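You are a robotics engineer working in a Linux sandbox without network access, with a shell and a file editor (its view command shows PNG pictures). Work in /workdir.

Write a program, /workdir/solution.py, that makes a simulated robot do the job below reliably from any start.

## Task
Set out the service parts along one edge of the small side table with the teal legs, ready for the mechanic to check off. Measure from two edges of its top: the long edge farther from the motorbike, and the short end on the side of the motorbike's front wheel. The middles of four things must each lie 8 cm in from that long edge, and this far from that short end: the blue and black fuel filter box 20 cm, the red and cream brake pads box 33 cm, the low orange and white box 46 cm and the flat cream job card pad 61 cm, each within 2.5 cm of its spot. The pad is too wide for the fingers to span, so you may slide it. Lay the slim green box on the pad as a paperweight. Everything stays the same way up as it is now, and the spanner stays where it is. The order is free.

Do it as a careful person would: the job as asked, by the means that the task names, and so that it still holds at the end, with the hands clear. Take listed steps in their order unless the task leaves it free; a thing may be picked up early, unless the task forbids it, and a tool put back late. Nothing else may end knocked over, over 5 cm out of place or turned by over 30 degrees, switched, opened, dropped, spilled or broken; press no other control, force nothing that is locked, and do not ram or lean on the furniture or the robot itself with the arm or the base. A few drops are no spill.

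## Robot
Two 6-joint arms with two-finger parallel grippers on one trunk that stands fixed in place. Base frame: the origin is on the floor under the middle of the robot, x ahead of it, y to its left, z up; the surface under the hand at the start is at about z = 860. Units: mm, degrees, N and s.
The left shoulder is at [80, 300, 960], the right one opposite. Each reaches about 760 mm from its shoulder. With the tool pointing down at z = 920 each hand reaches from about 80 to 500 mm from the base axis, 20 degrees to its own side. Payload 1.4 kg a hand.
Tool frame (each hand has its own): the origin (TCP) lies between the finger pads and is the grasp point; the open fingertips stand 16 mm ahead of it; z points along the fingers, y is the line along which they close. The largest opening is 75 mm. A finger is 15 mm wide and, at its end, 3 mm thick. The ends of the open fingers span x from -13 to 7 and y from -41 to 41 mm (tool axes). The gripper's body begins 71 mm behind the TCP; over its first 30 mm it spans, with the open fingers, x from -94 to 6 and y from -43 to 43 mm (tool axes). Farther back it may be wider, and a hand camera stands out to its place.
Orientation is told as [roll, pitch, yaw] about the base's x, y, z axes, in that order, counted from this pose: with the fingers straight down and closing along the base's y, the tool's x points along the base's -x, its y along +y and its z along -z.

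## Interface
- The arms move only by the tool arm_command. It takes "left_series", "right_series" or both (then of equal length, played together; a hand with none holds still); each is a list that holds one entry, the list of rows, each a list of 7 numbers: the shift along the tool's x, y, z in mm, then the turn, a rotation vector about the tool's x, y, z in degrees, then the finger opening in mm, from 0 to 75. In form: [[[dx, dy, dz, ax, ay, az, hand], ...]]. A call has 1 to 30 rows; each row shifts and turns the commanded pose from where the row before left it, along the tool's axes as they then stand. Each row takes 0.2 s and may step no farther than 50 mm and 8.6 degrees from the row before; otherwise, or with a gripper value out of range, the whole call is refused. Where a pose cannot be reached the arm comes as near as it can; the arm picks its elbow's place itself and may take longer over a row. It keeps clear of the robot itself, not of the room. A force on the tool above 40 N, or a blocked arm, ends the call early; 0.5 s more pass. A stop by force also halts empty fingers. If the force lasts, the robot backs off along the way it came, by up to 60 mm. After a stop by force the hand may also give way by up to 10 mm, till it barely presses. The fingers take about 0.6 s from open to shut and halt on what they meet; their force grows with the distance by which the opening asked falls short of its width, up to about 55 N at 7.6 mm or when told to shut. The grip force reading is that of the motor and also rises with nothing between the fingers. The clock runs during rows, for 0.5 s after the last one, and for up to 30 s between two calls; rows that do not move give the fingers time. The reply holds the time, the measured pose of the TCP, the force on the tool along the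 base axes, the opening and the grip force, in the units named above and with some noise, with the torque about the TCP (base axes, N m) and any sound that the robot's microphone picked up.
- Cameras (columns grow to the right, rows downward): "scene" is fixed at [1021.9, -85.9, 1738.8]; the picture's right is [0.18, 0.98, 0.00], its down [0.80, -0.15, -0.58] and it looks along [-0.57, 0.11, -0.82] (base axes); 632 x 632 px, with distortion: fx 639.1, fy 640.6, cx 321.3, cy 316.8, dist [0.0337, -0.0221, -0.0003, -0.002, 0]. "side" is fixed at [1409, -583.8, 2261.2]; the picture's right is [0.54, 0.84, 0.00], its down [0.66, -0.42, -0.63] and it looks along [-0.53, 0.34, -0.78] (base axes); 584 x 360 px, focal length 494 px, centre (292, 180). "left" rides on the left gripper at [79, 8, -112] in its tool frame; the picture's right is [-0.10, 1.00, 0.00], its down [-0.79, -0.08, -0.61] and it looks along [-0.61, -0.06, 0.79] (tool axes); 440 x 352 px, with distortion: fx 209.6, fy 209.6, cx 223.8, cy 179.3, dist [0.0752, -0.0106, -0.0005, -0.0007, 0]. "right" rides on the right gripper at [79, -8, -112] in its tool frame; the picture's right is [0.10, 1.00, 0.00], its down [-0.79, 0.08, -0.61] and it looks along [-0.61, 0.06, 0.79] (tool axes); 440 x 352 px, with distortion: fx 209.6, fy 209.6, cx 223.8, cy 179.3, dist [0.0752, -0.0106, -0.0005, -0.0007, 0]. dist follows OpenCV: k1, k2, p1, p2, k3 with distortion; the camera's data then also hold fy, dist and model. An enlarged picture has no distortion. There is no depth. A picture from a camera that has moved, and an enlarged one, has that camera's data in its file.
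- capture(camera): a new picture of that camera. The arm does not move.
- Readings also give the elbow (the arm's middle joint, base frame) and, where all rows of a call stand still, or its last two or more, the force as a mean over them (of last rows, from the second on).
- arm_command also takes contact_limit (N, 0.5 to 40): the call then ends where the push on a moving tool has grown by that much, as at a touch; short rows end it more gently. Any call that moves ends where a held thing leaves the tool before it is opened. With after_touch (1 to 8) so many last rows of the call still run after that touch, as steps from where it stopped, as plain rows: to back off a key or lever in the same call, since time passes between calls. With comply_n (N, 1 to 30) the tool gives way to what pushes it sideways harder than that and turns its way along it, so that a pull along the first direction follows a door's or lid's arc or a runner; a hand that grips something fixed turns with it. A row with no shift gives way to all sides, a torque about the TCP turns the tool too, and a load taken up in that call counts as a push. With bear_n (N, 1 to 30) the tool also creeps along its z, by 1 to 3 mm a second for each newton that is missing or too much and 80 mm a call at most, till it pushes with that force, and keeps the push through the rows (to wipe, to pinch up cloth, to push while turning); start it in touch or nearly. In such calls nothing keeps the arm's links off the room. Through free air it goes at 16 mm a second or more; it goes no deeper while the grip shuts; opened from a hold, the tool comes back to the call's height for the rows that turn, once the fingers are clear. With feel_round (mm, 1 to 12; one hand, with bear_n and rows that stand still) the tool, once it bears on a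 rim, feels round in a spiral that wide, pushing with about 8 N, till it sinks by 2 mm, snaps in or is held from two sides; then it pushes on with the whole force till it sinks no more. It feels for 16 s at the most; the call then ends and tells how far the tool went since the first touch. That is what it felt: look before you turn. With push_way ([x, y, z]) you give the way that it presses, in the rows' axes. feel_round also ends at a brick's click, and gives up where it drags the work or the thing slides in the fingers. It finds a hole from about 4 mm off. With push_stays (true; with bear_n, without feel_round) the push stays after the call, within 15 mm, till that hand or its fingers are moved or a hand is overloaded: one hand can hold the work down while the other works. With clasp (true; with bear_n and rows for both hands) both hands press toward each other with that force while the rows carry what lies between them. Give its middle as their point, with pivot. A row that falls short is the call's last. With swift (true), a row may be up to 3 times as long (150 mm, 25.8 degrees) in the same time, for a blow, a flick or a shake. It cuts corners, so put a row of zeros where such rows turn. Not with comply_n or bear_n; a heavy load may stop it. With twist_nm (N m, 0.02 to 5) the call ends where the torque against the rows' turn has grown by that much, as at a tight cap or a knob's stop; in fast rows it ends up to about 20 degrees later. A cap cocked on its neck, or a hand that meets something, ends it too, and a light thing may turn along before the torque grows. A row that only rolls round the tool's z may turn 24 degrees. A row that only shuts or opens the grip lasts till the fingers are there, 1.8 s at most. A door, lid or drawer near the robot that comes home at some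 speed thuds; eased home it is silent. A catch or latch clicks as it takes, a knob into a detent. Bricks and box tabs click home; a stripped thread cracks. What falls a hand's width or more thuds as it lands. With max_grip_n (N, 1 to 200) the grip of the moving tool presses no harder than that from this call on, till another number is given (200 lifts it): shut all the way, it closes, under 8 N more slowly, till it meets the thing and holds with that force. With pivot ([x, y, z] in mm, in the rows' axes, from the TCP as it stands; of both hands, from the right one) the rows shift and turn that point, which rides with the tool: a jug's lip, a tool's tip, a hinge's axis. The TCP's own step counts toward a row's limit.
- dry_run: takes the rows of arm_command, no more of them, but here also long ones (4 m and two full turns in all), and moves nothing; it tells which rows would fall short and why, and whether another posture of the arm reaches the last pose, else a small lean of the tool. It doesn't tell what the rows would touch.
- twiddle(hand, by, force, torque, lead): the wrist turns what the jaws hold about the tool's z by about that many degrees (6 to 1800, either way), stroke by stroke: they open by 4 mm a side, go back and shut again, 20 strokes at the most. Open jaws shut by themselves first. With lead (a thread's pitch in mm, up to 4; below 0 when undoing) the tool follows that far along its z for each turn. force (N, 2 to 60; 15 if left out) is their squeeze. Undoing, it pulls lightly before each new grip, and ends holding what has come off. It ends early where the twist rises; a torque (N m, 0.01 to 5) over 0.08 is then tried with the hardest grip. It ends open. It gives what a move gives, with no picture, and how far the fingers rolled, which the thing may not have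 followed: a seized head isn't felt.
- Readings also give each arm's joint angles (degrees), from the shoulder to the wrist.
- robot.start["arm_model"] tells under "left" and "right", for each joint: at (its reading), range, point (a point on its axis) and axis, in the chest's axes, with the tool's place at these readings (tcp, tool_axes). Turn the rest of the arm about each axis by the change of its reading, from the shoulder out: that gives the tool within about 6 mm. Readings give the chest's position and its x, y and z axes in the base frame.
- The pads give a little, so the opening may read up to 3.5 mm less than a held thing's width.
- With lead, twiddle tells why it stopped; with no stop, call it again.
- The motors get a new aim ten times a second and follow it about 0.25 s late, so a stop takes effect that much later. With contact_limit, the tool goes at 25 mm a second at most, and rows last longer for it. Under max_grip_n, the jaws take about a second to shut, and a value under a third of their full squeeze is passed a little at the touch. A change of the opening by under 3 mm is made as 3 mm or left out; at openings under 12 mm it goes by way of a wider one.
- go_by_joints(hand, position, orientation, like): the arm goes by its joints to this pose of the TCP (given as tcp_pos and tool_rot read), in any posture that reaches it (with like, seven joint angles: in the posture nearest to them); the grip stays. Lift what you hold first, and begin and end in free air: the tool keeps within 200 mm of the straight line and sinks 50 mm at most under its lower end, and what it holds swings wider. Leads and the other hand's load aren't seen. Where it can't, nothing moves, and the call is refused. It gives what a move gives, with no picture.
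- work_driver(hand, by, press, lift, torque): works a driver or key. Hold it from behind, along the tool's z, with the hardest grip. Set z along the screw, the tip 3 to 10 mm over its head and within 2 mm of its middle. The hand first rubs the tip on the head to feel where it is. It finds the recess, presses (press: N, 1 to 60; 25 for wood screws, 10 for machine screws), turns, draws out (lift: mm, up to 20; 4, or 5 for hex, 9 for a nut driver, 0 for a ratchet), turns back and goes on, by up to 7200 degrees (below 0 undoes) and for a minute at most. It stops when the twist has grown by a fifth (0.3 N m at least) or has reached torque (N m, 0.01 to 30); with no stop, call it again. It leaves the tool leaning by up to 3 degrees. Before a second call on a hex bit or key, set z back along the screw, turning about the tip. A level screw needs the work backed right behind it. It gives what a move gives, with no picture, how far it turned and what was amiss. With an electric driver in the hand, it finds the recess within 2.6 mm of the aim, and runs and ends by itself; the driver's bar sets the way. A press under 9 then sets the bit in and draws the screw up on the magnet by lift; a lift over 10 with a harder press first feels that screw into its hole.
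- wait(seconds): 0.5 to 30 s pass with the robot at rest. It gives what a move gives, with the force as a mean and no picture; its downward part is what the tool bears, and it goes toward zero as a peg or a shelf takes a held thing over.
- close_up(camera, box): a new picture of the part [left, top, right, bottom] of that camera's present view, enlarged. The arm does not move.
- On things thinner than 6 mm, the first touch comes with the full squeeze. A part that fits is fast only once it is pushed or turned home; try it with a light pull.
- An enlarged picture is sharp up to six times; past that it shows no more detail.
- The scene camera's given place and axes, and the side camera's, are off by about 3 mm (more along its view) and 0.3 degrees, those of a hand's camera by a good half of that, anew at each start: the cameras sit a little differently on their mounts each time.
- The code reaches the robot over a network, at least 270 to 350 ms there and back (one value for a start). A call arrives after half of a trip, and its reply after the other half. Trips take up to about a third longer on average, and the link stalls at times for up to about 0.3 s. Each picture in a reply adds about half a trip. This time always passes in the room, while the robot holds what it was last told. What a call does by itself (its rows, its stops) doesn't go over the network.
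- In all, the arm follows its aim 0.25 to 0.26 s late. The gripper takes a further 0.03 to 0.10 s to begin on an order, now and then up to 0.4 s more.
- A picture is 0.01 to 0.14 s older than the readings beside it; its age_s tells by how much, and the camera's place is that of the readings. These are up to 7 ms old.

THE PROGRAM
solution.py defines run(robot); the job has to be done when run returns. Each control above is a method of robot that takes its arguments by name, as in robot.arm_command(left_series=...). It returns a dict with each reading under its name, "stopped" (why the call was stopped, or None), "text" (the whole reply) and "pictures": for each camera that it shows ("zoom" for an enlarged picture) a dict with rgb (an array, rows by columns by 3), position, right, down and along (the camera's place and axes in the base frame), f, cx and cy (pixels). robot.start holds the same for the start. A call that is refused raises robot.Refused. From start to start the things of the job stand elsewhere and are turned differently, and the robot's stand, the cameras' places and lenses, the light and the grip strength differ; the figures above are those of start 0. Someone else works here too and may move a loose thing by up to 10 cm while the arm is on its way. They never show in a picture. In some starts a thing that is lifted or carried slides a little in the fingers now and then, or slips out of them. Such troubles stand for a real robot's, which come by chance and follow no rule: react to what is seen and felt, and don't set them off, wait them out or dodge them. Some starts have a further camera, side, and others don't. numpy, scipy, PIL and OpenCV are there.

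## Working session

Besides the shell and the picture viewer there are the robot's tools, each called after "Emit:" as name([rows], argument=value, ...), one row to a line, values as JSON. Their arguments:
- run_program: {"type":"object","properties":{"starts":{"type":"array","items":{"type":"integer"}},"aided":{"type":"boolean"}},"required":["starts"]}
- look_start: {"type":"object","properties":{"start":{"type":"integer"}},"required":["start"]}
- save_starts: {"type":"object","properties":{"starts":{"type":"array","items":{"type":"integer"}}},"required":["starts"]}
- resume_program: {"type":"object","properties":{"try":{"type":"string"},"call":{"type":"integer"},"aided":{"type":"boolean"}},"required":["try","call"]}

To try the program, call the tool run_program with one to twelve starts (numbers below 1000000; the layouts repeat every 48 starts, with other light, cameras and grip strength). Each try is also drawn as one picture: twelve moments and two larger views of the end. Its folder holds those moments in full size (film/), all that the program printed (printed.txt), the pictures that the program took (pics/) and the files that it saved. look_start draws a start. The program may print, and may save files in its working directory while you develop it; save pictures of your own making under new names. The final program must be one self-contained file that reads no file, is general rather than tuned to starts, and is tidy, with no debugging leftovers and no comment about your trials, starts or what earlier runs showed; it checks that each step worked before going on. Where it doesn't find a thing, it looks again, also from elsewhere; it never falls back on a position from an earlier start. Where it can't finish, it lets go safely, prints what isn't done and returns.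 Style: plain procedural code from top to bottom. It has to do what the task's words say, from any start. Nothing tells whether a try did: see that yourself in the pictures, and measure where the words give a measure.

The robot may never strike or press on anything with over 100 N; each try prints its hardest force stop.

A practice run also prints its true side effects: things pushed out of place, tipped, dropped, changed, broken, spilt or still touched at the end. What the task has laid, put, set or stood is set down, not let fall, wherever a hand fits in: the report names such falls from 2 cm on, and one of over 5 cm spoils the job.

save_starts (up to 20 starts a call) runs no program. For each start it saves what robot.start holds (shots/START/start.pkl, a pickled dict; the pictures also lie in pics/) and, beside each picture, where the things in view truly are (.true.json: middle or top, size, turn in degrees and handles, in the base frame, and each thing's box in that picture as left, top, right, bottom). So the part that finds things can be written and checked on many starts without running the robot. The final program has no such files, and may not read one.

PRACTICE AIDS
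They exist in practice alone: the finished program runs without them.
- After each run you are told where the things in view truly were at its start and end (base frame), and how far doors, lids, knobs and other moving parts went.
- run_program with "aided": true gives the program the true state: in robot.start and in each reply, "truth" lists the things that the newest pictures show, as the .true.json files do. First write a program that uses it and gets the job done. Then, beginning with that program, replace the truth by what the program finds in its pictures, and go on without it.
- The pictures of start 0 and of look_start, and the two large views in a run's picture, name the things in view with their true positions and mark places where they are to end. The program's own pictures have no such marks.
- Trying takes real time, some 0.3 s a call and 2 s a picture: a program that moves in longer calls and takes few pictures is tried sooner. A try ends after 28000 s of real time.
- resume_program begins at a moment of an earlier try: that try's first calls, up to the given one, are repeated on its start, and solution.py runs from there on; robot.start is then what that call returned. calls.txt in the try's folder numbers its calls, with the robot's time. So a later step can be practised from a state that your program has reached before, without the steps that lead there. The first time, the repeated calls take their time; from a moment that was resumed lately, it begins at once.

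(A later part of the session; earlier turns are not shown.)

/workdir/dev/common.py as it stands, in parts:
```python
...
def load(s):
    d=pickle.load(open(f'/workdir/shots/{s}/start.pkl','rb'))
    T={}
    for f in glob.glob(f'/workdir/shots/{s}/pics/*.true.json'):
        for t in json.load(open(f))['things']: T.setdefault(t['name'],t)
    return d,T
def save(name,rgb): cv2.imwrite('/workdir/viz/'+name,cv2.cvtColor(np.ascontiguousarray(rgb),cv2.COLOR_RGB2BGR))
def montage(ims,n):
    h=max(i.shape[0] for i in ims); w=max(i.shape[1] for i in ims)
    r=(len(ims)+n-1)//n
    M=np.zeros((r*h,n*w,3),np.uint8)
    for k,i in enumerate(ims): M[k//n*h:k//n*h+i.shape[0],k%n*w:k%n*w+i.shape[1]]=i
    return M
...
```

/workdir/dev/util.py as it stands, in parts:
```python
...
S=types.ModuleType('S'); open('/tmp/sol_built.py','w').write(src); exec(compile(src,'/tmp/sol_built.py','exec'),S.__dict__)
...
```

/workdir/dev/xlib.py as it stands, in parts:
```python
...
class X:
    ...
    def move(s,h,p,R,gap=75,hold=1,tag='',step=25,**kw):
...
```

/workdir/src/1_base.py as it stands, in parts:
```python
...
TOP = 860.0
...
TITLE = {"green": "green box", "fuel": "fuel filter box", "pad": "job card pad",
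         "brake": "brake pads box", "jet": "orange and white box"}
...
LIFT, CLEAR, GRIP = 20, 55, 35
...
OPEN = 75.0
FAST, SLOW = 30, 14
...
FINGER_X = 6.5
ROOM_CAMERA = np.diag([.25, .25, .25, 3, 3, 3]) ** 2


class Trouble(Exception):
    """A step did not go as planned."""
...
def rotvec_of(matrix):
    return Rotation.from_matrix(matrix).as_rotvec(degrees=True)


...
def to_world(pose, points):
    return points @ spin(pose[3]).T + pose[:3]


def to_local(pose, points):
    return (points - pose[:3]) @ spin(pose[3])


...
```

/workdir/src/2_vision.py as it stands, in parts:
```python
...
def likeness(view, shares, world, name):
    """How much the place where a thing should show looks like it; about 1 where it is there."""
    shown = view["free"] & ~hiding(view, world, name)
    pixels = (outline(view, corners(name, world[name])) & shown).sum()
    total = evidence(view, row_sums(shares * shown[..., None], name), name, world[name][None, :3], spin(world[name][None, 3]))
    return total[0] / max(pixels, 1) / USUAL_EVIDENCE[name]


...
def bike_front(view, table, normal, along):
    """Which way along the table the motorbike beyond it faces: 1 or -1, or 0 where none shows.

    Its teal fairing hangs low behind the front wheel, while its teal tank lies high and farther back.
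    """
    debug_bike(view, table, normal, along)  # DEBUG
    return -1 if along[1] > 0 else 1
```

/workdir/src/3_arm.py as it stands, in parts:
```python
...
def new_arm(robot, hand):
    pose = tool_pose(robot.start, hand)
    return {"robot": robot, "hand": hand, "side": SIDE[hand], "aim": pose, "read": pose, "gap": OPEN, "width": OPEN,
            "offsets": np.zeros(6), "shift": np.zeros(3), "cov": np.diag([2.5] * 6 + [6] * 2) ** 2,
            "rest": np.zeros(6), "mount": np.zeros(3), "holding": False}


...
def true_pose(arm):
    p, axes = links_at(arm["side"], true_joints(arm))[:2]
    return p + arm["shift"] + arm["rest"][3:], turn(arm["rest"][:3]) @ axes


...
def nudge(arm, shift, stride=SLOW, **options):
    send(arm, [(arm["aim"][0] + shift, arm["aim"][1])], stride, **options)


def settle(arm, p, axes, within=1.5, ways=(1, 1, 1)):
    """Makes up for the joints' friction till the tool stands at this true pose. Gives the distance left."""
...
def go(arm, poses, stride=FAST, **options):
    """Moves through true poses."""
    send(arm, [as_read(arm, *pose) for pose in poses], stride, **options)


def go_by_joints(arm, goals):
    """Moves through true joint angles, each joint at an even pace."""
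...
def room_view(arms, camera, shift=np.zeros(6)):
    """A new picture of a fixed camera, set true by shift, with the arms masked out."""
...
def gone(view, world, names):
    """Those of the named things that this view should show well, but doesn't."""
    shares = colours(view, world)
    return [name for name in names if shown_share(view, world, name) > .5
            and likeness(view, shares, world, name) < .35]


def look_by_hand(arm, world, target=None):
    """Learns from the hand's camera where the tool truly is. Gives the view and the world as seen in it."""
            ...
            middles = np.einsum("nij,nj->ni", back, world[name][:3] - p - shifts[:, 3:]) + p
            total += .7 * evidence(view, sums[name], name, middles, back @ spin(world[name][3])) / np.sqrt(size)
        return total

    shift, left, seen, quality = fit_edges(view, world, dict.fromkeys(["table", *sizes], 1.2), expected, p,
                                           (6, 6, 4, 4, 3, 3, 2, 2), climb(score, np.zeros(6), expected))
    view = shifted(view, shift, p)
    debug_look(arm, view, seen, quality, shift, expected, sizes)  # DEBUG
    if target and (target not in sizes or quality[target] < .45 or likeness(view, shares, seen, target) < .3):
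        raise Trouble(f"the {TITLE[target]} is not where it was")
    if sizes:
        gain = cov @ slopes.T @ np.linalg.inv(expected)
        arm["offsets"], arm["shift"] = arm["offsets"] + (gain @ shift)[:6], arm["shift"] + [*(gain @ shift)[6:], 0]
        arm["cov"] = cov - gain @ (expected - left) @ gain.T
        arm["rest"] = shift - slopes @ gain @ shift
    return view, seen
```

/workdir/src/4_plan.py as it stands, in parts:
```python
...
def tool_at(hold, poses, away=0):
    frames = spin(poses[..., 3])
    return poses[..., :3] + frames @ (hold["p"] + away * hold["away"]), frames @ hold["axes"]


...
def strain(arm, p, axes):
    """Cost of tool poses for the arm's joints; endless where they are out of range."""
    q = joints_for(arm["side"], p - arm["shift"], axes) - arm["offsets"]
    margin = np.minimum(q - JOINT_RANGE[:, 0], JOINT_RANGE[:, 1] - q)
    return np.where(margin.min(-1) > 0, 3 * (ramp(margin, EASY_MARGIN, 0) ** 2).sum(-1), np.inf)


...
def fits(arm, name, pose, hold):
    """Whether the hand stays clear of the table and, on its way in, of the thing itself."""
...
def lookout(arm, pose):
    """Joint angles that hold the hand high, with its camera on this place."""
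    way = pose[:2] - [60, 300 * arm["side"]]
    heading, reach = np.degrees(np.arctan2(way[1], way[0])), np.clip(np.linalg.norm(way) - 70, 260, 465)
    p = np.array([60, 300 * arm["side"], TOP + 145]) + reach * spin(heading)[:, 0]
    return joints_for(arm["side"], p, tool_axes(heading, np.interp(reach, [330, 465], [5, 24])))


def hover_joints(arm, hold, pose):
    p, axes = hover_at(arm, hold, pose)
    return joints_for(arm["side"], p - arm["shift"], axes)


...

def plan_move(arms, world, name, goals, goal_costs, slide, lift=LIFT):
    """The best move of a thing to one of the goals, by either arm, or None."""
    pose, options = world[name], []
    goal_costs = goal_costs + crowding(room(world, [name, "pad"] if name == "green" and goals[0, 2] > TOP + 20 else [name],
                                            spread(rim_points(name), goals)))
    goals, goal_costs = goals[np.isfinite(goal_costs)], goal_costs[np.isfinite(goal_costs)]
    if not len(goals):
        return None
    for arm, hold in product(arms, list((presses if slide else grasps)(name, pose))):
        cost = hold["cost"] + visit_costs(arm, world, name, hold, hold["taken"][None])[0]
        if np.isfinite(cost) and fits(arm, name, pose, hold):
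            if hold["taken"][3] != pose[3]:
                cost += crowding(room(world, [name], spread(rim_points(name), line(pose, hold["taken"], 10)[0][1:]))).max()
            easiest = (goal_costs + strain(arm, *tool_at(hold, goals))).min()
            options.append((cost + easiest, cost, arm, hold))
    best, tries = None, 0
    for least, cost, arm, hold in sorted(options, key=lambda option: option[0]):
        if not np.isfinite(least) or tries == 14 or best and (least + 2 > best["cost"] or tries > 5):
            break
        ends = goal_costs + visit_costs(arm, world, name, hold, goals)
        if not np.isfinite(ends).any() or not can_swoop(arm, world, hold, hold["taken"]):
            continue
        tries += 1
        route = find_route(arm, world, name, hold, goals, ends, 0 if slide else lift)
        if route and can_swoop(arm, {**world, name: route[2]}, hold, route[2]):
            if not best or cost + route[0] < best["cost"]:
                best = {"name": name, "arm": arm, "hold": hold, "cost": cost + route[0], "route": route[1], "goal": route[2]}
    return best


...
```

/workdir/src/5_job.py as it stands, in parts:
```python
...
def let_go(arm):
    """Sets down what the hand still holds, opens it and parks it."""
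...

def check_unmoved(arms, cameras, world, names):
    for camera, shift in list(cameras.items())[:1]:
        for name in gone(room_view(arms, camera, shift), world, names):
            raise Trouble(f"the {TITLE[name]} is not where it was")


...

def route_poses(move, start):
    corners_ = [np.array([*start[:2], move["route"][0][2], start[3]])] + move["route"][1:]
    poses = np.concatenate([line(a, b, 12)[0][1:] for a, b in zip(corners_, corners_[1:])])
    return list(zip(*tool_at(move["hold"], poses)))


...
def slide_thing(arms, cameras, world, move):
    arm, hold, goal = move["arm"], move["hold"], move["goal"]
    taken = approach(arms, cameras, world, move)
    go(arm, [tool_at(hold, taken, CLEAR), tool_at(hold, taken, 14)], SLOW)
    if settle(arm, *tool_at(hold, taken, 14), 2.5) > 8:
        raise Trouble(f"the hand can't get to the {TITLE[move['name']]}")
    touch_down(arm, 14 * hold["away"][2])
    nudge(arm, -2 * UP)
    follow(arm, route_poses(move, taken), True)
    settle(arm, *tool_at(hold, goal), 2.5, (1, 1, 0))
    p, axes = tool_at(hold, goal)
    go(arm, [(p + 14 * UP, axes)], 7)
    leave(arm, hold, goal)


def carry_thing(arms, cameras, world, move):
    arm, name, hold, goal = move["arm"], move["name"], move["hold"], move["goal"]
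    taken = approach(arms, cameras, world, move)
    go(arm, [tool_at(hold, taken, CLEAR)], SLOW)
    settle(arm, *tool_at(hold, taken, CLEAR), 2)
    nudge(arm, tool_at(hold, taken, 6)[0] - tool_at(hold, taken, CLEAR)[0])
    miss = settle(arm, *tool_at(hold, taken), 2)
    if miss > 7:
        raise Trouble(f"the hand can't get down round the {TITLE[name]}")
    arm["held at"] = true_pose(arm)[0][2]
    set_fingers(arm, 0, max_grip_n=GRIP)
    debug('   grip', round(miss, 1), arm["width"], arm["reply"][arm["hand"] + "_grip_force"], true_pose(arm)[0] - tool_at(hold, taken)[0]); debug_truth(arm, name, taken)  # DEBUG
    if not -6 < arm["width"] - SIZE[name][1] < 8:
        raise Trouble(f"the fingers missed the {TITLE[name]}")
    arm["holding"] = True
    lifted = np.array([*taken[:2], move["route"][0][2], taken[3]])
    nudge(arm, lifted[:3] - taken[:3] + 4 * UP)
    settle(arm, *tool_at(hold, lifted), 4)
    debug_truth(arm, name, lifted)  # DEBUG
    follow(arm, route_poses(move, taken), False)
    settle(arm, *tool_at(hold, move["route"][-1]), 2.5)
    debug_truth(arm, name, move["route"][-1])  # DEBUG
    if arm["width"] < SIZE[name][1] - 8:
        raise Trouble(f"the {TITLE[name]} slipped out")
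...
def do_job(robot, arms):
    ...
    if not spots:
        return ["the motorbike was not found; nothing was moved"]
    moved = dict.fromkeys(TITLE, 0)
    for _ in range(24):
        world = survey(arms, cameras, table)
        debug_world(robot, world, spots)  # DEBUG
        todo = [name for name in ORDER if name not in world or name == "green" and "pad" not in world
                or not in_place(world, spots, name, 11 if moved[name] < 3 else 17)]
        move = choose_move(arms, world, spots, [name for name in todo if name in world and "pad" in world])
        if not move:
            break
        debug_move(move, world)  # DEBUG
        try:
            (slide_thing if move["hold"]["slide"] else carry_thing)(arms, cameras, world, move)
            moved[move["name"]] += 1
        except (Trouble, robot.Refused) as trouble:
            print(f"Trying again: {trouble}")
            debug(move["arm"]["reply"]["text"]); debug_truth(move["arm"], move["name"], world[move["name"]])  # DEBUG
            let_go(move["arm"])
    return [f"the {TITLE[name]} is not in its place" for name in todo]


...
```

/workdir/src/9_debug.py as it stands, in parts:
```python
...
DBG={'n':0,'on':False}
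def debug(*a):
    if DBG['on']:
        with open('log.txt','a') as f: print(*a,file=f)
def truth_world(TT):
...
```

```bash
cd /workdir/dev; cat common.py; cat > b1.py <<'E'
from util import *
ims=[]
for f in sorted(glob.glob('/workdir/runs/*/bike2.pkl')):
    v,table,normal,along=pickle.load(open(f,'rb'))
    ims.append(cv2.resize(np.clip(np.exp(v['log'])-12,0,255).astype(np.uint8),None,fx=2,fy=2))
    print(f,table,normal,along,v['eye'])
save('a.png',montage(ims,2))
E
python3 b1.py; ls /workdir/runs/006_start12 /workdir/runs/008_start17; cat /workdir/runs/009_start0/log.txt | head -80
```

```text
import pickle, json, glob, os, numpy as np, cv2
def starts(): return sorted(int(os.path.basename(os.path.dirname(p))) for p in glob.glob('/workdir/shots/*/start.pkl'))
def load(s):
    d=pickle.load(open(f'/workdir/shots/{s}/start.pkl','rb'))
    T={}
    for f in glob.glob(f'/workdir/shots/{s}/pics/*.true.json'):
        for t in json.load(open(f))['things']: T.setdefault(t['name'],t)
    return d,T
def save(name,rgb): cv2.imwrite('/workdir/viz/'+name,cv2.cvtColor(np.ascontiguousarray(rgb),cv2.COLOR_RGB2BGR))
def montage(ims,n):
    h=max(i.shape[0] for i in ims); w=max(i.shape[1] for i in ims)
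    r=(len(ims)+n-1)//n
    M=np.zeros((r*h,n*w,3),np.uint8)
    for k,i in enumerate(ims): M[k//n*h:k//n*h+i.shape[0],k%n*w:k%n*w+i.shape[1]]=i
    return M
def project(pic,P):
    d=np.asarray(P,float)-pic['position']; z=d@pic['along']; x=d@pic['right']/z; y=d@pic['down']/z
    if 'dist' in pic:
        k1,k2,p1,p2,k3=pic['dist']; r2=x*x+y*y; g=1+k1*r2+k2*r2*r2+k3*r2**3
        x,y=x*g+2*p1*x*y+p2*(r2+2*x*x),y*g+p1*(r2+2*y*y)+2*p2*x*y
    return np.stack([pic['cx']+pic['f']*x,pic['cy']+pic.get('fy',pic['f'])*y],-1),z
def truth_boxes(T):
    B=[]
    for n,t in T.items():
        if 'centre' in t: B.append((np.array(t['centre'][:2]+[t['foot_top_z'][0]+t['size'][2]/2]),t['yaw'],np.array(t['size'])))
        else: B.append((np.array(t['top'])-[0,0,15],t['yaw'],np.array([800,420,30.])))
    return B
def draw_boxes(pic,B,scale=1,col=(255,0,255)):
    im=cv2.resize(pic['rgb'],None,fx=scale,fy=scale,interpolation=cv2.INTER_CUBIC)
    for c,yaw,sz in B:
        a=np.radians(yaw); R=np.array([[np.cos(a),-np.sin(a),0],[np.sin(a),np.cos(a),0],[0,0,1]])
        for ax in range(3):
            for s1 in (-1,1):
                for s2 in (-1,1):
                    P=np.zeros((40,3)); P[:,ax]=np.linspace(-1,1,40); P[:,(ax+1)%3]=s1; P[:,(ax+2)%3]=s2
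                    cl=(pic['position']-c)@R
                    if not (cl[(ax+1)%3]*s1>sz[(ax+1)%3]/2 or cl[(ax+2)%3]*s2>sz[(ax+2)%3]/2): continue
                    W=(P*sz/2)@R.T+c; uv,z=project(pic,W); d=W-pic['position']; ok=z>0.5*np.linalg.norm(d,axis=1)
                    if ok.sum()>1: cv2.polylines(im,[np.round(((uv[ok]+.5)*scale-.5)*16).astype(np.int32)],False,col,1,cv2.LINE_AA,4)
    return im
def rays(pic):
    h,w=pic['rgb'].shape[:2]; u,v=np.meshgrid(np.arange(w,dtype=float),np.arange(h,dtype=float))
    K=np.array([[pic['f'],0,pic['cx']],[0,pic.get('fy',pic['f']),pic['cy']],[0,0,1]])
    xy=cv2.undistortPoints(np.stack([u,v],-1).reshape(-1,1,2),K,np.array(pic.get('dist',np.zeros(5)),float)).reshape(h,w,2)
    return xy[...,:1]*pic['right']+xy[...,1:]*pic['down']+pic['along']
def table_mask(pic,T,inset=20):
    d=rays(pic); t=(860-pic['position'][2])/np.minimum(d[...,2],-1e-6); P=pic['position']+d*t[...,None]
    tb=T['side table top']; a=np.radians(tb['yaw']); q=P[...,:2]-tb['top'][:2]
    return (np.abs(q@[np.cos(a),np.sin(a)])<400-inset)&(np.abs(q@[-np.sin(a),np.cos(a)])<210-inset)
/workdir/runs/009_start0/bike2.pkl [549.1   7.8 840.   89.9] [ 1. -0. -0.] [0. 1. 0.] [ 357.8  239.  1179. ]
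/workdir/runs/009_start14/bike2.pkl [543.4  50.6 840.   90.3] [ 1.  0. -0.] [-0.  1.  0.] [ 362.   250.2 1177.7]
/workdir/runs/006_start12:
calls.txt
film
film.png
park.pkl
pics
printed.txt
solution.py

/workdir/runs/008_start17:
bike.pkl
calls.txt
film
film.png
park.pkl
pics
printed.txt
solution.py
table [549.1   7.8 840.   89.9] {'scene': array([ 0.4, -0.7,  0. , -0.3, -0.2,  2.1]), 'side': array([ 0.1, -0.3, -0.2,  2.6,  9.2, -0.6])} {'fuel': array([ 422.7, -192. ]), 'brake': array([422.9, -62. ]), 'jet': array([423.2,  68. ]), 'pad': array([423.4, 218. ])}
   find {'green': (1.04, 1.02, 0.76), 'fuel': (1.04, 0.96, 0.73), 'pad': (1.04, 0.94, 0.95), 'brake': (1.04, 1.0, 0.81), 'jet': (1.06, 1.14, 0.87)}
world {'green': array([652., 269.,  63.]), 'fuel': array([ 606., -145.,   -0.]), 'pad': array([391.,   8.,  90.]), 'brake': array([ 579., -289.,   90.]), 'jet': array([518.,  64., 164.]), 'spanner': array([689.,   9.,  88.])} off {'fuel': 189, 'brake': 275, 'jet': 95, 'pad': 213}
MOVE pad slide left lean 15.0 twist 0.0 p [-1.5 -1.5 21.6] gap 56.0 cost 1.4 route [[391.0, 8.0, 864.0, 90.0], [399.0, 188.0, 864.0, 90.0], [423.0, 218.0, 864.0, 90.0]] t 35.3
   look 2 [  3.   -1.    2.3   3.6  18.7 -11.6] chi 4.0 table 0.58 {'fuel': (0.05, -0.72, 0.0), 'pad': (0.96, 0.67, 0.6), 'jet': (0.16, 1.24, 0.87)}
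   look 3 [ 0.7  1.8 -0.8  5.2  0.9  2.9] chi 11.2 table 0.6 {'fuel': (0.68, 1.18, 0.68), 'pad': (1.01, 0.62, 0.62), 'jet': (1.03, 1.16, 0.69)}
   down -2.1 [ 0.3 -0.   6.5]
   down -3.1 [0.1 0.2 9.5]
   find {'green': (1.04, 1.02, 0.73), 'fuel': (1.04, 0.97, 0.73), 'pad': (1.04, 1.06, 0.93), 'brake': (1.03, 1.01, 0.81), 'jet': (1.06, 1.14, 0.86)}
world {'green': array([652., 269.,  63.]), 'fuel': array([ 606., -145.,   -0.]), 'pad': array([430., 211.,  91.]), 'brake': array([ 579., -289.,   90.]), 'jet': array([518.,  65., 164.]), 'spanner': array([689.,   9.,  88.])} off {'fuel': 189, 'brake': 275, 'jet': 95, 'pad': 10}
MOVE green carry left lean 52.0 twist -20.0 p [ 0.  0. 10.] gap 75.0 cost 5.7 route [[656.0, 267.0, 902.0, 43.0], [430.0, 211.0, 902.0, 360.0]] t 76.3
   look 5 [ -1.5   1.5  -0.4   9.4 -12.4   3.5] chi 19.9 table 0.68 {'green': (1.04, 1.01, 0.84), 'jet': (0.56, 0.9, 0.56)}
   look 6 [-0.6  1.3 -0.6  4.   0.5  0.1] chi 8.4 table 0.77 {'green': (1.04, 1.0, 0.75)}
   grip 2.3 25.5 31.8 [ 1.8 -1.5  2.2]
      truth-plan green [ -3.9 -11.4   0.    0.9   0. ] width 25.5
      truth-plan green [ -5.9 -11.4  -8.    0.9   2. ] width 25.5
      truth-plan green [-6.2 -6.9 -7.   1.1  3. ] width 25.5
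   down 5.9 [0.8 1.6 5.1]
   down 6.7 [5.  0.1 9.9]
      truth-plan green [ 1.8 -9.9  0.   1.1  0. ] width 75.0
   find {'green': (1.07, 1.0, 0.83), 'fuel': (1.04, 0.99, 0.75), 'pad': (0.74, 0.98, 0.93), 'brake': (1.04, 1.0, 0.81), 'jet': (1.06, 1.14, 0.86)}
world {'green': array([442., 208.,   0.]), 'fuel': array([ 606., -145.,   -0.]), 'pad': array([436., 209.,  92.]), 'brake': array([ 579., -289.,   90.]), 'jet': array([518.,  64., 164.]), 'spanner': array([689.,   9.,  88.])} off {'fuel': 189, 'brake': 275, 'jet': 95, 'pad': 15}
MOVE jet carry left lean 42.0 twist 0.0 p [0. 0. 8.] gap 75.0 cost 1.4 route [[518.0, 64.0, 895.0, 164.0], [423.0, 68.0, 895.0, 180.0]] t 129.9
   look 8 [0.6 0.9 0.4 2.4 1.8 3.6] chi 6.9 table 0.91 {'fuel': (0.3, 1.8, 0.64), 'pad': (0.02, -0.17, 0.89), 'brake': (0.9, 0.7, 0.9), 'jet': (1.03, 1.06, 0.7)}
   look 9 [ 0.4  1.3  0.1  2.3 -0.6  1.9] chi 7.3 table 0.79 {'green': (0.04, 1.29, 0.96), 'fuel': (0.95, 1.11, 0.7), 'pad': (0.01, -0.27, 0.85), 'brake': (1.05, 0.45, 0.87), 'jet': (1.03, 1.26, 0.93)}
   grip 1.6 0.0 33.7 [ 3.7 -1.4  4.2]
      truth-plan jet [-92.9 -43.6   0.   -3.5   0. ] width 0.0
time_s: 157.2
left_tcp_pos: [511.2, 46.4, 900.6]
left_tool_rot: [-2.1, -48.0, -15.9]
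left_contact_force: [-1.6, 1.2, -0.2]
left_mean force: [-2.02, 0.65, 0.51]
left_wrist_torque: [0.03, -0.04, 0.06]
left_finger_gap: 0.0
left_grip_force: 33.7
left_joint angles: [31.5, 26.9, 0.0, 100.5, 5.3, 99.5, 10.5]
left_elbow: [179.0, 226.9, 1195.0]
right_tcp_pos: [214.6, -429.4, 1009.9]
right_tool_rot: [-0.2, -5.2, -40.0]
right_contact_force: [-0.2, 0.1, 0.3]
right_mean force: [0.42, -0.34, 0.16]
right_wrist_torque: [0.01, -0.01, 0.01]
right_finger_gap: 75.0
right_grip_force: 0.0
right_joint angles: [-39.8, -10.0, 0.0, 106.2, 78.6, 90.2, 0.2]
right_elbow: [39.9, -283.0, 1220.1]
left joints allow a turn about the tool's z of: [130.0, -110.0]
chest position: [0.1, 0.0, 960.0]
chest axes: [[1.0, 0.0, 0.0], [0.0, 1.0, 0.0], [0.0, 0.0, 1.0]]
      truth-plan jet [-92.  -44.5   0.   -3.1   0. ] width 0.0
   find {'green': (1.07, 1.0, 0.81), 'fuel': (1.04, 1.0, 0.72), 'pad': (0.74, 0.97, 0.93), 'brake': (1.04, 1.0, 0.79), 'jet': (1.05, 1.14, 0.73)}
world {'green': array([442., 208.,   0.]), 'fuel': array([ 606., -145.,   -0.]), 'pad': array([436., 209.,  92.]), 'brake': array([ 579., -289.,   90.]), 'jet': array([436.,  25., 163.]), 'spanner': array([689.,   9.,  88.])} off {'fuel': 189, 'brake': 275, 'jet': 45, 'pad': 15}
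MOVE jet carry left lean 42.0 twist 0.0 p [0. 0. 8.] gap 75.0 cost 1.2 route [[436.0, 25.0, 895.0, 163.0], [423.0, 68.0, 895.0, 180.0]] t 167.0
   look 11 [-0.6  0.3 -0.3  6.1  1.1  0.9] chi 6.6 table 0.58 {'green': (0.38, 1.06, 0.96), 'fuel': (0.93, 0.89, 0.77), 'pad': (0.18, 1.01, 0.79), 'jet': (1.03, 0.97, 0.76)}
   look 12 [ 0.2  0.7  0.1 -1.   0.8 -0.8] chi 1.4 table 0.74 {'green': (0.27, 1.05, 0.93), 'fuel': (0.55, 0.95, 0.88), 'pad': (0.16, 1.09, 0.62), 'brake': (0.96, 0.45, 0.78), 'jet': (1.04, 1.28, 0.91)}
   grip 1.5 59.7 32.9 [ 0.7 -0.7  1.5]
      truth-plan jet [-10.3  -7.8   0.   -1.4   0. ] width 59.7
      truth-plan jet [-11.3  -6.8  -6.   -1.4   2. ] width 59.7
      truth-plan jet [-13.2  -6.   -5.   -1.9   3. ] width 59.7
   down 4.3 [-3.3  1.2  0.3]
   down 3.4 [-1.6 -0.1  3.4]
      truth-plan jet [-9.2 -8.   0.  -1.9  0. ] width 74.6
   find {'green': (1.07, 1.0, 0.81), 'fuel': (1.04, 1.0, 0.73), 'pad': (0.74, 0.97, 0.93), 'brake': (1.04, 1.0, 0.81), 'jet': (1.06, 1.13, 0.76)}
world {'green': array([442., 208.,   0.]), 'fuel': array([ 606., -145.,   -0.]), 'pad': array([436., 209.,  92.]), 'brake': array([ 579., -289.,   90.]), 'jet': array([424.,  68.,  -3.]), 'spanner': array([689.,   9.,  88.])} off {'fuel': 189, 'brake': 275, 'jet': 1, 'pad': 15}
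MOVE fuel carry right lean 30.0 twist 0.0 p [0. 0. 3.] gap 75.0 cost 1.9 route [[606.0, -145.0, 905.0, -0.0], [423.0, -192.0, 905.0, 360.0]] t 11.4
   look 14 [-0.7 -2.2  1.1  4.6  8.   1.5] chi 1.1 table 0.84 {'fuel': (1.04, 1.32, 0.87), 'brake': (0.89, 0.96, 0.9)}
   look 15 [-0.3 -0.3 -0.   0.5 -0.9 -1.4] chi 0.7 table 0.88 {'fuel': (1.02, 1.69, 0.93), 'brake': (0.84, 0.92, 0.95)}
   grip 2.0 49.6 33.4 [ 0.2 -0.9  0.8]
      truth-plan fuel [-7.5 -6.6  0.  -0.1  0. ] width 49.6
      truth-plan fuel [-11.5  -8.6  -4.   -0.1   2. ] width 49.6
      truth-plan fuel [-7.7 -5.  -1.   0.1  3. ] width 49.6
   down 3.1 [-3.8 -1.8 -0.8]
   down 0.7 [-3.6 -1.6  0.8]
   down 0.0 [-2.  -1.1  4.1]
      truth-plan fuel [-5.7 -3.   0.   0.1  0. ] width 74.6
   find {'green': (1.07, 0.99, 0.83), 'fuel': (1.04, 1.35, 0.67), 'pad': (0.74, 0.96, 0.93), 'brake': (1.04, 1.0, 0.81), 'jet': (1.07, 1.12, 0.74)}
world {'green': array([442., 208.,   0.]), 'fuel': array([ 425., -188.,   -0.]), 'pad': array([436., 209.,  92.]), 'brake': array([ 579., -289.,   90.]), 'jet': array([424.,  68.,  -3.]), 'spanner': array([689.,   9.,  88.])} off {'fuel': 4, 'brake': 275, 'jet': 1, 'pad': 15}
MOVE brake carry right lean 52.0 twist -27.0 p [ 0.   0.  20.5] gap 75.0 cost 7.6 route [[584.0, -290.0, 922.0, 63.0], [534.0, -112.0, 922.0, 363.0], [423.0, -62.0, 922.0, 360.0]] t 266.0
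   look 17 [ 0.9  0.5 -0.4  0.7  1.1  0.7] chi 3.0 table 0.88 {'fuel': (0.1, 0.47, 0.72), 'brake': (1.03, 0.96, 0.85)}
   look 18 [-0.1 -0.1 -0.6  1.1 -1.3  3.6] chi 2.1 table 0.92 {'green': (1.15, 0.86, 0.67), 'fuel': (0.73, 1.38, 0.76), 'brake': (0.73, 1.18, 0.89), 'jet': (0.8, 0.48, 0.54)}
```

View /workdir/viz/a.png

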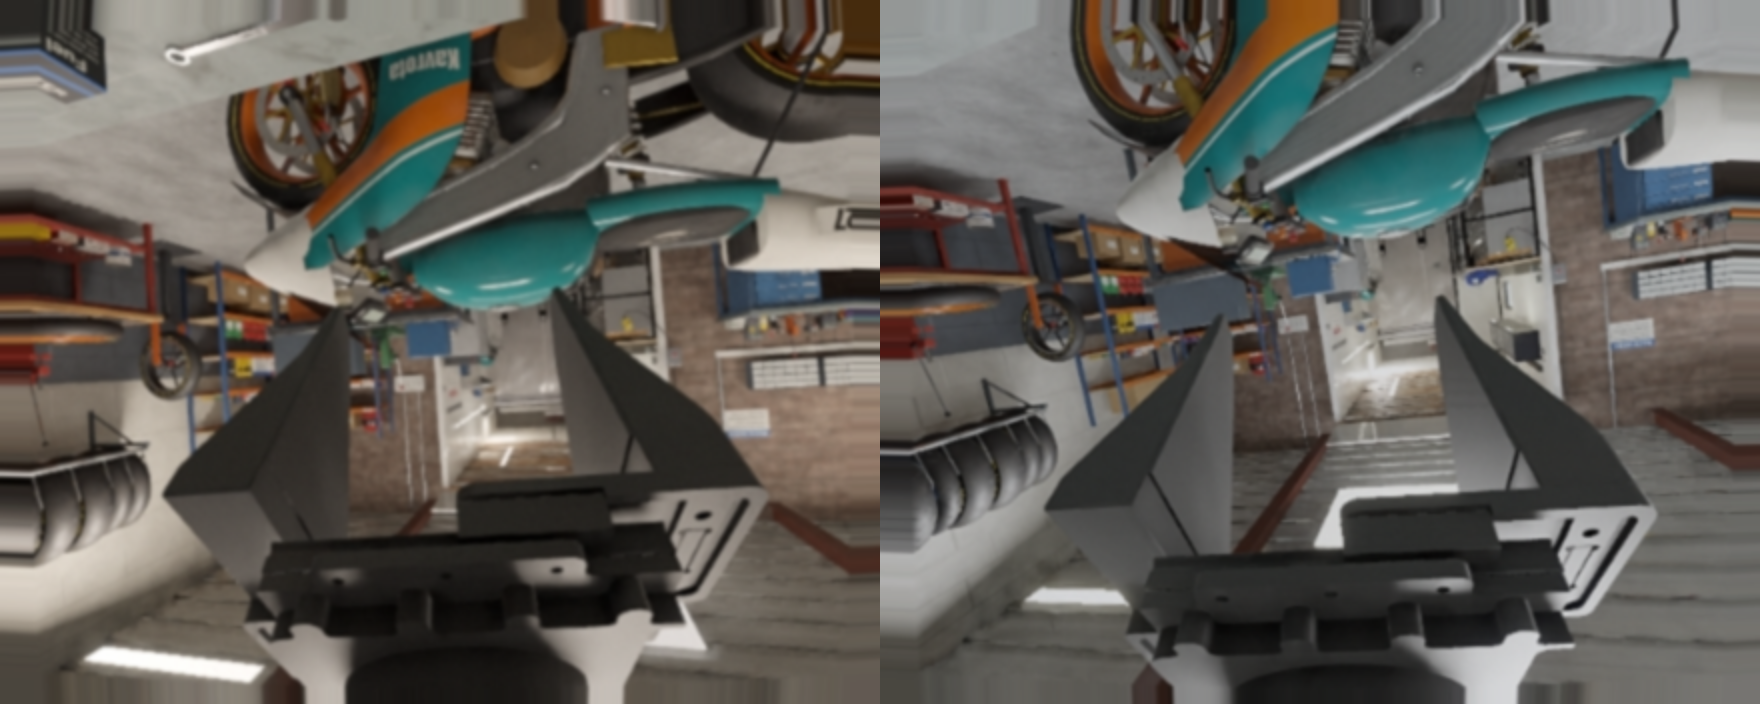

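View /workdir/start0/pics/000_scene.png

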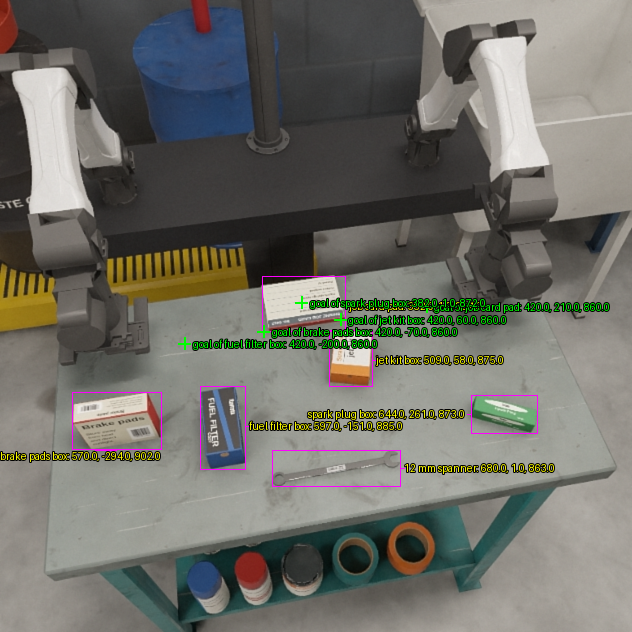

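```bash
cd /workdir; python3 - <<'E'
import re
def sub(f,a,b,n=1):
    s=open(f).read(); assert s.count(a)>=1,(f,a); open(f,'w').write(s.replace(a,b) if n==0 else s.replace(a,b,n))
sub('src/2_vision.py','''    return -1 if along[1] > 0 else 1
''','''    height, width = view["free"].shape
    pixels = np.stack([*np.meshgrid(np.arange(width), np.arange(height)), np.ones((height, width))], -1)
    rays = pixels @ np.linalg.inv(view["lens"]).T @ view["axes"].T
    points = view["eye"] + rays * ((table[:3] - view["eye"]) @ normal + 700) / np.maximum(rays @ normal, .01)[..., None]
    place, z = (points - table[:3]) @ along, points[..., 2]
    tint = view["log"] - np.median(view["log"][view["free"]], 0)
    red, blue = tint[..., 0] - tint[..., 1], tint[..., 2] - tint[..., 1]
    teal = (red < -.45) & (blue < -.2 * red) & (blue > .35 * red) & view["free"]
    teal &= (np.abs(place) < 1300) & (z > 100) & (z < TOP + 350)
    teal = cv2.morphologyEx(teal.astype(np.uint8), cv2.MORPH_OPEN, np.ones((5, 5))) > 0
    if teal.sum() < 1500:
        return 0
    low, high = np.percentile(z[teal], [25, 60])
    lead = np.median(place[teal & (z <= low)]) - np.median(place[teal & (z >= high)])
    debug('bike', teal.sum(), low, high, lead)  # DEBUG
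    return int(np.sign(lead)) * (abs(lead) > 80)
''')
sub('src/1_base.py','''ROOM_CAMERA = np.diag([.25, .25, .25, 3, 3, 3]) ** 2
''','''ROOM_CAMERA = np.diag([.25, .25, .25, 3, 3, 3]) ** 2
ARM_DOUBT = np.diag([2.5] * 6 + [6] * 2) ** 2
''')
sub('src/3_arm.py','''"cov": np.diag([2.5] * 6 + [6] * 2) ** 2,
            "rest": np.zeros(6), "mount": np.zeros(3), "holding": False}''','''"cov": ARM_DOUBT,
            "rest": np.zeros(6), "mount": np.zeros(3), "holding": False, "failed": []}''')
sub('src/3_arm.py','''and likeness(view, shares, world, name) < .35]''','''and likeness(view, shares, world, name) < .15]''')
sub('src/3_arm.py','''likeness(view, shares, seen, target) < .3):
        raise''','''likeness(view, shares, seen, target) < .1):
        arm["offsets"], arm["shift"], arm["cov"] = .6 * arm["offsets"], .6 * arm["shift"], ARM_DOUBT
        raise''')
sub('src/4_plan.py','''        if np.isfinite(cost) and fits(arm, name, pose, hold):
''','''        if np.isfinite(cost) and fits(arm, name, pose, hold):
            cost += 3 * times_failed(arm, *tool_at(hold, hold["taken"]))
''')
sub('src/4_plan.py','''def plan_move(''','''def times_failed(arm, p, axes):
    """How often this arm has failed to take a thing with its tool near this pose."""
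    return sum(np.linalg.norm(p - old_p) < 20 and np.linalg.norm(rotvec_of(axes @ old_axes.T)) < 14
               for old_p, old_axes in arm["failed"])


def plan_move(''')
s=open('src/5_job.py').read()
a=s.index('def check_unmoved'); b=s.index('def route_poses')
s=s[:a]+'''def check_unmoved(arms, cameras, world, but=None):
    for camera, shift in list(cameras.items())[:1]:
        for name in gone(room_view(arms, camera, shift), world, [name for name in TITLE if name in world and name != but]):
            raise Trouble(f"the {TITLE[name]} is not where it was")


def aim(world, move):
    """The pose at which to take the thing, as the hand's camera sees it now."""
    arm, name, hold = move["arm"], move["name"], move["hold"]
    seen = look_by_hand(arm, world, name)[1][name]
    middle = to_world(seen, to_local(world[name], hold["taken"][:3]))
    taken = np.append(middle, hold["taken"][3] + seen[3] - world[name][3])
    if not np.isfinite(strain(arm, *tool_at(hold, taken))):
        raise Trouble(f"the {TITLE[name]} is out of reach that way")
    return taken


def approach(arms, cameras, world, move):
    """Brings the hand to just over the thing, aiming by its camera. Gives the pose at which to take the thing."""
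    arm, name, hold = move["arm"], move["name"], move["hold"]
    arm["gap"] = OPEN
    go_by_joints(arm, [lookout(arm, world[name])])
    look_by_hand(arm, world, name)
    go_by_joints(arm, [hover_joints(arm, hold, hold["taken"])])
    check_unmoved(arms, cameras, world)
    go(arm, [tool_at(hold, aim(world, move), CLEAR)], SLOW)
    taken = aim(world, move)
    arm["gap"] = hold["gap"]
    go(arm, [tool_at(hold, taken, CLEAR)], SLOW)
    settle(arm, *tool_at(hold, taken, CLEAR), 2)
    return taken


'''+s[b:]
s=s.replace('''    go(arm, [tool_at(hold, taken, CLEAR), tool_at(hold, taken, 14)], SLOW)
''','''    nudge(arm, tool_at(hold, taken, 18)[0] - tool_at(hold, taken, CLEAR)[0])
''')
s=s.replace('''    go(arm, [tool_at(hold, taken, CLEAR)], SLOW)
    settle(arm, *tool_at(hold, taken, CLEAR), 2)
    nudge(arm, tool_at(hold, taken, 6)''','''    nudge(arm, tool_at(hold, taken, 6)''')
s=s.replace('''    arm["holding"] = True
    lifted''','''    check_unmoved(arms, cameras, world, name)
    arm["holding"] = True
    move["hold"] = hold = {**hold, "p": to_local(taken, true_pose(arm)[0]) * [1, 0, 1]}
    lifted''')
s=s.replace('''[name for name in todo if name in world and "pad" in world])''','''[name for name in todo if name in world and (name != "green" or "pad" in world)])''')
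s=s.replace('''            let_go(move["arm"])
''','''            move["arm"]["failed"].append(tool_at(move["hold"], move["hold"]["taken"]))
            let_go(move["arm"])
''')
open('src/5_job.py','w').write(s)
sub('src/9_debug.py',"debug(*a):\n    if DBG['on']:","debug(*a):\n    if DBG.get('print'): print(*a)\n    if DBG['on']:")
E
bash dev/build.sh; cd dev; cat > b1.py <<'E'
from util import *
S.DBG['print']=True
for f in sorted(glob.glob('/workdir/runs/*/bike2.pkl')):
    v,table,normal,along=pickle.load(open(f,'rb'))
    print(f,S.bike_front(v,table,normal,along)*along)
E
python3 b1.py
```

```text
1373 solution.py
bike 6025 870.3197817984321 979.8737289024148 -174.00892550140816
/workdir/runs/009_start0/bike2.pkl [-0. -1. -0.]
bike 6299 763.6664578054299 832.267819406217 -217.29967385618085
/workdir/runs/009_start14/bike2.pkl [ 0. -1. -0.]
```

Emit:
run_program(starts=[1,2,3,4,5,6,7,8], aided=true)

```text
start 1: the program ran to its end; ended at 315 s after 165 calls; force stops 0; side effects: none; picture: runs/010_start1/film.png
truly, at the start (base frame, mm): job card pad middle [382.0, 56.0, 864.0], turned -90.0 degrees; side table top top [550.0, 0.0, 860.0], turned 90.0 degrees; jet kit box middle [583.0, 48.0, 875.0], turned 80.0 degrees; spark plug box middle [621.0, 203.0, 873.0], turned -159.0 degrees; fuel filter box middle [459.0, -74.0, 885.0], turned 0.0 degrees; brake pads box middle [578.0, -268.0, 902.0], turned -90.0 degrees; 12 mm spanner middle [710.0, 35.0, 863.0], turned -90.0 degrees
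truly, at the end (base frame, mm): job card pad middle [417.0, 209.0, 864.0], turned -90.0 degrees; side table top top [550.0, 0.0, 860.0], turned 90.0 degrees; jet kit box middle [412.0, 65.0, 875.0], turned 4.0 degrees; spark plug box middle [418.0, 208.0, 882.0], turned -179.0 degrees; fuel filter box middle [413.0, -205.0, 885.0], turned 0.0 degrees; brake pads box middle [406.0, -72.0, 902.0], turned -178.0 degrees
All parts are set out.

start 2: the program ran to its end; ended at 364 s after 196 calls; force stops 0; side effects: none; picture: runs/010_start2/film.png
truly, at the start (base frame, mm): job card pad middle [419.0, 13.0, 864.0], turned -90.0 degrees; side table top top [550.0, 50.0, 860.0], turned 90.0 degrees; jet kit box middle [625.0, 15.0, 875.0], turned -79.0 degrees; spark plug box middle [657.0, 164.0, 873.0], turned 43.0 degrees; fuel filter box middle [569.0, -147.0, 885.0], turned 0.0 degrees; brake pads box middle [552.0, -281.0, 902.0], turned -90.0 degrees; 12 mm spanner middle [710.0, -61.0, 863.0], turned -90.0 degrees
truly, at the end (base frame, mm): job card pad middle [421.0, 254.0, 864.0], turned -90.0 degrees; side table top top [550.0, 50.0, 860.0], turned 90.0 degrees; jet kit box middle [415.0, 106.0, 875.0], turned -4.0 degrees; spark plug box middle [415.0, 255.0, 882.0], turned 1.0 degrees; fuel filter box middle [418.0, -155.0, 885.0], turned 0.0 degrees; brake pads box middle [414.0, -25.0, 902.0], turned -180.0 degrees
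All parts are set out.

start 3: the program ran to its end; ended at 471 s after 243 calls; force stops 0; side effects: none; picture: runs/010_start3/film.png
truly, at the start (base frame, mm): job card pad middle [422.0, -90.0, 864.0], turned -90.0 degrees; side table top top [550.0, 50.0, 860.0], turned 90.0 degrees; jet kit box middle [530.0, 113.0, 875.0], turned -30.0 degrees; spark plug box middle [578.0, 307.0, 873.0], turned -103.0 degrees; fuel filter box middle [629.0, -25.0, 885.0], turned 0.0 degrees; brake pads box middle [578.0, -219.0, 902.0], turned -90.0 degrees; 12 mm spanner middle [710.0, 16.0, 863.0], turned -90.0 degrees
truly, at the end (base frame, mm): job card pad middle [418.0, 259.0, 864.0], turned -92.0 degrees; side table top top [550.0, 50.0, 860.0], turned 90.0 degrees; jet kit box middle [417.0, 109.0, 875.0], turned 0.0 degrees; spark plug box middle [419.0, 257.0, 882.0], turned 180.0 degrees; fuel filter box middle [419.0, -149.0, 885.0], turned 0.0 degrees; brake pads box middle [419.0, -23.0, 902.0], turned -180.0 degrees
Trying again: the green box is not where it was
Trying again: the left arm stopped: stopped in row 1 (left hand): the held thing left the tool; the commanded pose is now the measured one
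All parts are set out.

start 4: the program ran to its end; ended at 516 s after 265 calls; force stops 0; side effects: none; picture: runs/010_start4/film.png
truly, at the start (base frame, mm): job card pad middle [419.0, 214.0, 864.0], turned -90.0 degrees; side table top top [550.0, 150.0, 860.0], turned 90.0 degrees; jet kit box middle [651.0, 356.0, 875.0], turned 83.0 degrees; spark plug box middle [558.0, 426.0, 873.0], turned 175.0 degrees; fuel filter box middle [602.0, 241.0, 885.0], turned 0.0 degrees; brake pads box middle [687.0, 125.0, 902.0], turned -90.0 degrees; 12 mm spanner middle [710.0, 300.0, 863.0], turned -90.0 degrees
truly, at the end (base frame, mm): job card pad middle [416.0, 356.0, 864.0], turned -89.0 degrees; side table top top [550.0, 150.0, 860.0], turned 90.0 degrees; jet kit box middle [419.0, 207.0, 875.0], turned 4.0 degrees; spark plug box middle [419.0, 357.0, 882.0], turned -178.0 degrees; fuel filter box middle [417.0, -54.0, 885.0], turned 0.0 degrees; brake pads box middle [421.0, 76.0, 902.0], turned 0.0 degrees
All parts are set out.

start 5: the program ran to its end; ended at 316 s after 172 calls; force stops 0; side effects: none; picture: runs/010_start5/film.png
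truly, at the start (base frame, mm): job card pad middle [408.0, -26.0, 864.0], turned -90.0 degrees; side table top top [550.0, 150.0, 860.0], turned 90.0 degrees; jet kit box middle [491.0, 110.0, 875.0], turned -174.0 degrees; spark plug box middle [630.0, 279.0, 873.0], turned 145.0 degrees; fuel filter box middle [650.0, -187.0, 885.0], turned 0.0 degrees; brake pads box middle [607.0, -94.0, 902.0], turned -90.0 degrees; 12 mm spanner middle [710.0, -19.0, 863.0], turned -90.0 degrees
truly, at the end (base frame, mm): job card pad middle [412.0, 360.0, 864.0], turned -89.0 degrees; side table top top [550.0, 150.0, 860.0], turned 90.0 degrees; jet kit box middle [415.0, 209.0, 875.0], turned -180.0 degrees; spark plug box middle [413.0, 357.0, 882.0], turned 179.0 degrees; fuel filter box middle [415.0, -49.0, 885.0], turned 0.0 degrees; brake pads box middle [413.0, 89.0, 902.0], turned -89.0 degrees
All parts are set out.

start 6: the program ran to its end; ended at 363 s after 183 calls; force stops 0; side effects: none; picture: runs/010_start6/film.png
truly, at the start (base frame, mm): job card pad middle [408.0, 86.0, 864.0], turned -90.0 degrees; side table top top [550.0, 50.0, 860.0], turned 90.0 degrees; jet kit box middle [585.0, 41.0, 875.0], turned 60.0 degrees; spark plug box middle [668.0, 193.0, 873.0], turned -88.0 degrees; fuel filter box middle [633.0, -101.0, 885.0], turned 0.0 degrees; brake pads box middle [504.0, -139.0, 902.0], turned -90.0 degrees; 12 mm spanner middle [710.0, -24.0, 863.0], turned -90.0 degrees
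truly, at the end (base frame, mm): job card pad middle [412.0, 255.0, 864.0], turned -90.0 degrees; side table top top [550.0, 50.0, 860.0], turned 90.0 degrees; jet kit box middle [413.0, 114.0, 875.0], turned 0.0 degrees; spark plug box middle [413.0, 254.0, 882.0], turned -60.0 degrees; fuel filter box middle [420.0, -148.0, 885.0], turned 90.0 degrees; brake pads box middle [414.0, -17.0, 902.0], turned -90.0 degrees
Trying again: the fuel filter box is not where it was
All parts are set out.

start 7: the program ran to its end; ended at 320 s after 162 calls; force stops 0; side effects: none; picture: runs/010_start7/film.png
truly, at the start (base frame, mm): job card pad middle [419.0, -102.0, 864.0], turned -90.0 degrees; side table top top [550.0, 50.0, 860.0], turned 90.0 degrees; jet kit box middle [564.0, 37.0, 875.0], turned -48.0 degrees; spark plug box middle [610.0, 204.0, 873.0], turned -142.0 degrees; fuel filter box middle [580.0, -130.0, 885.0], turned 0.0 degrees; brake pads box middle [572.0, -286.0, 902.0], turned -90.0 degrees; 12 mm spanner middle [710.0, -32.0, 863.0], turned -90.0 degrees
truly, at the end (base frame, mm): job card pad middle [410.0, 251.0, 864.0], turned -91.0 degrees; side table top top [550.0, 50.0, 860.0], turned 90.0 degrees; jet kit box middle [413.0, 108.0, 875.0], turned 0.0 degrees; spark plug box middle [409.0, 251.0, 882.0], turned -180.0 degrees; fuel filter box middle [419.0, -154.0, 885.0], turned 0.0 degrees; brake pads box middle [411.0, -23.0, 902.0], turned -178.0 degrees
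All parts are set out.

start 8: the program ran to its end; ended at 369 s after 190 calls; force stops 0; side effects: none; picture: runs/010_start8/film.png
truly, at the start (base frame, mm): job card pad middle [438.0, -81.0, 864.0], turned -90.0 degrees; side table top top [550.0, 50.0, 860.0], turned 90.0 degrees; jet kit box middle [606.0, 60.0, 875.0], turned -32.0 degrees; spark plug box middle [702.0, 149.0, 873.0], turned -22.0 degrees; fuel filter box middle [606.0, -176.0, 885.0], turned 0.0 degrees; brake pads box middle [531.0, -265.0, 902.0], turned -90.0 degrees; 12 mm spanner middle [710.0, -36.0, 863.0], turned -90.0 degrees
truly, at the end (base frame, mm): job card pad middle [417.0, 264.0, 864.0], turned -110.0 degrees; side table top top [550.0, 50.0, 860.0], turned 90.0 degrees; jet kit box middle [416.0, 108.0, 875.0], turned 1.0 degrees; spark plug box middle [418.0, 261.0, 882.0], turned -44.0 degrees; fuel filter box middle [416.0, -151.0, 885.0], turned 1.0 degrees; brake pads box middle [413.0, -23.0, 902.0], turned -90.0 degrees
All parts are set out.
```

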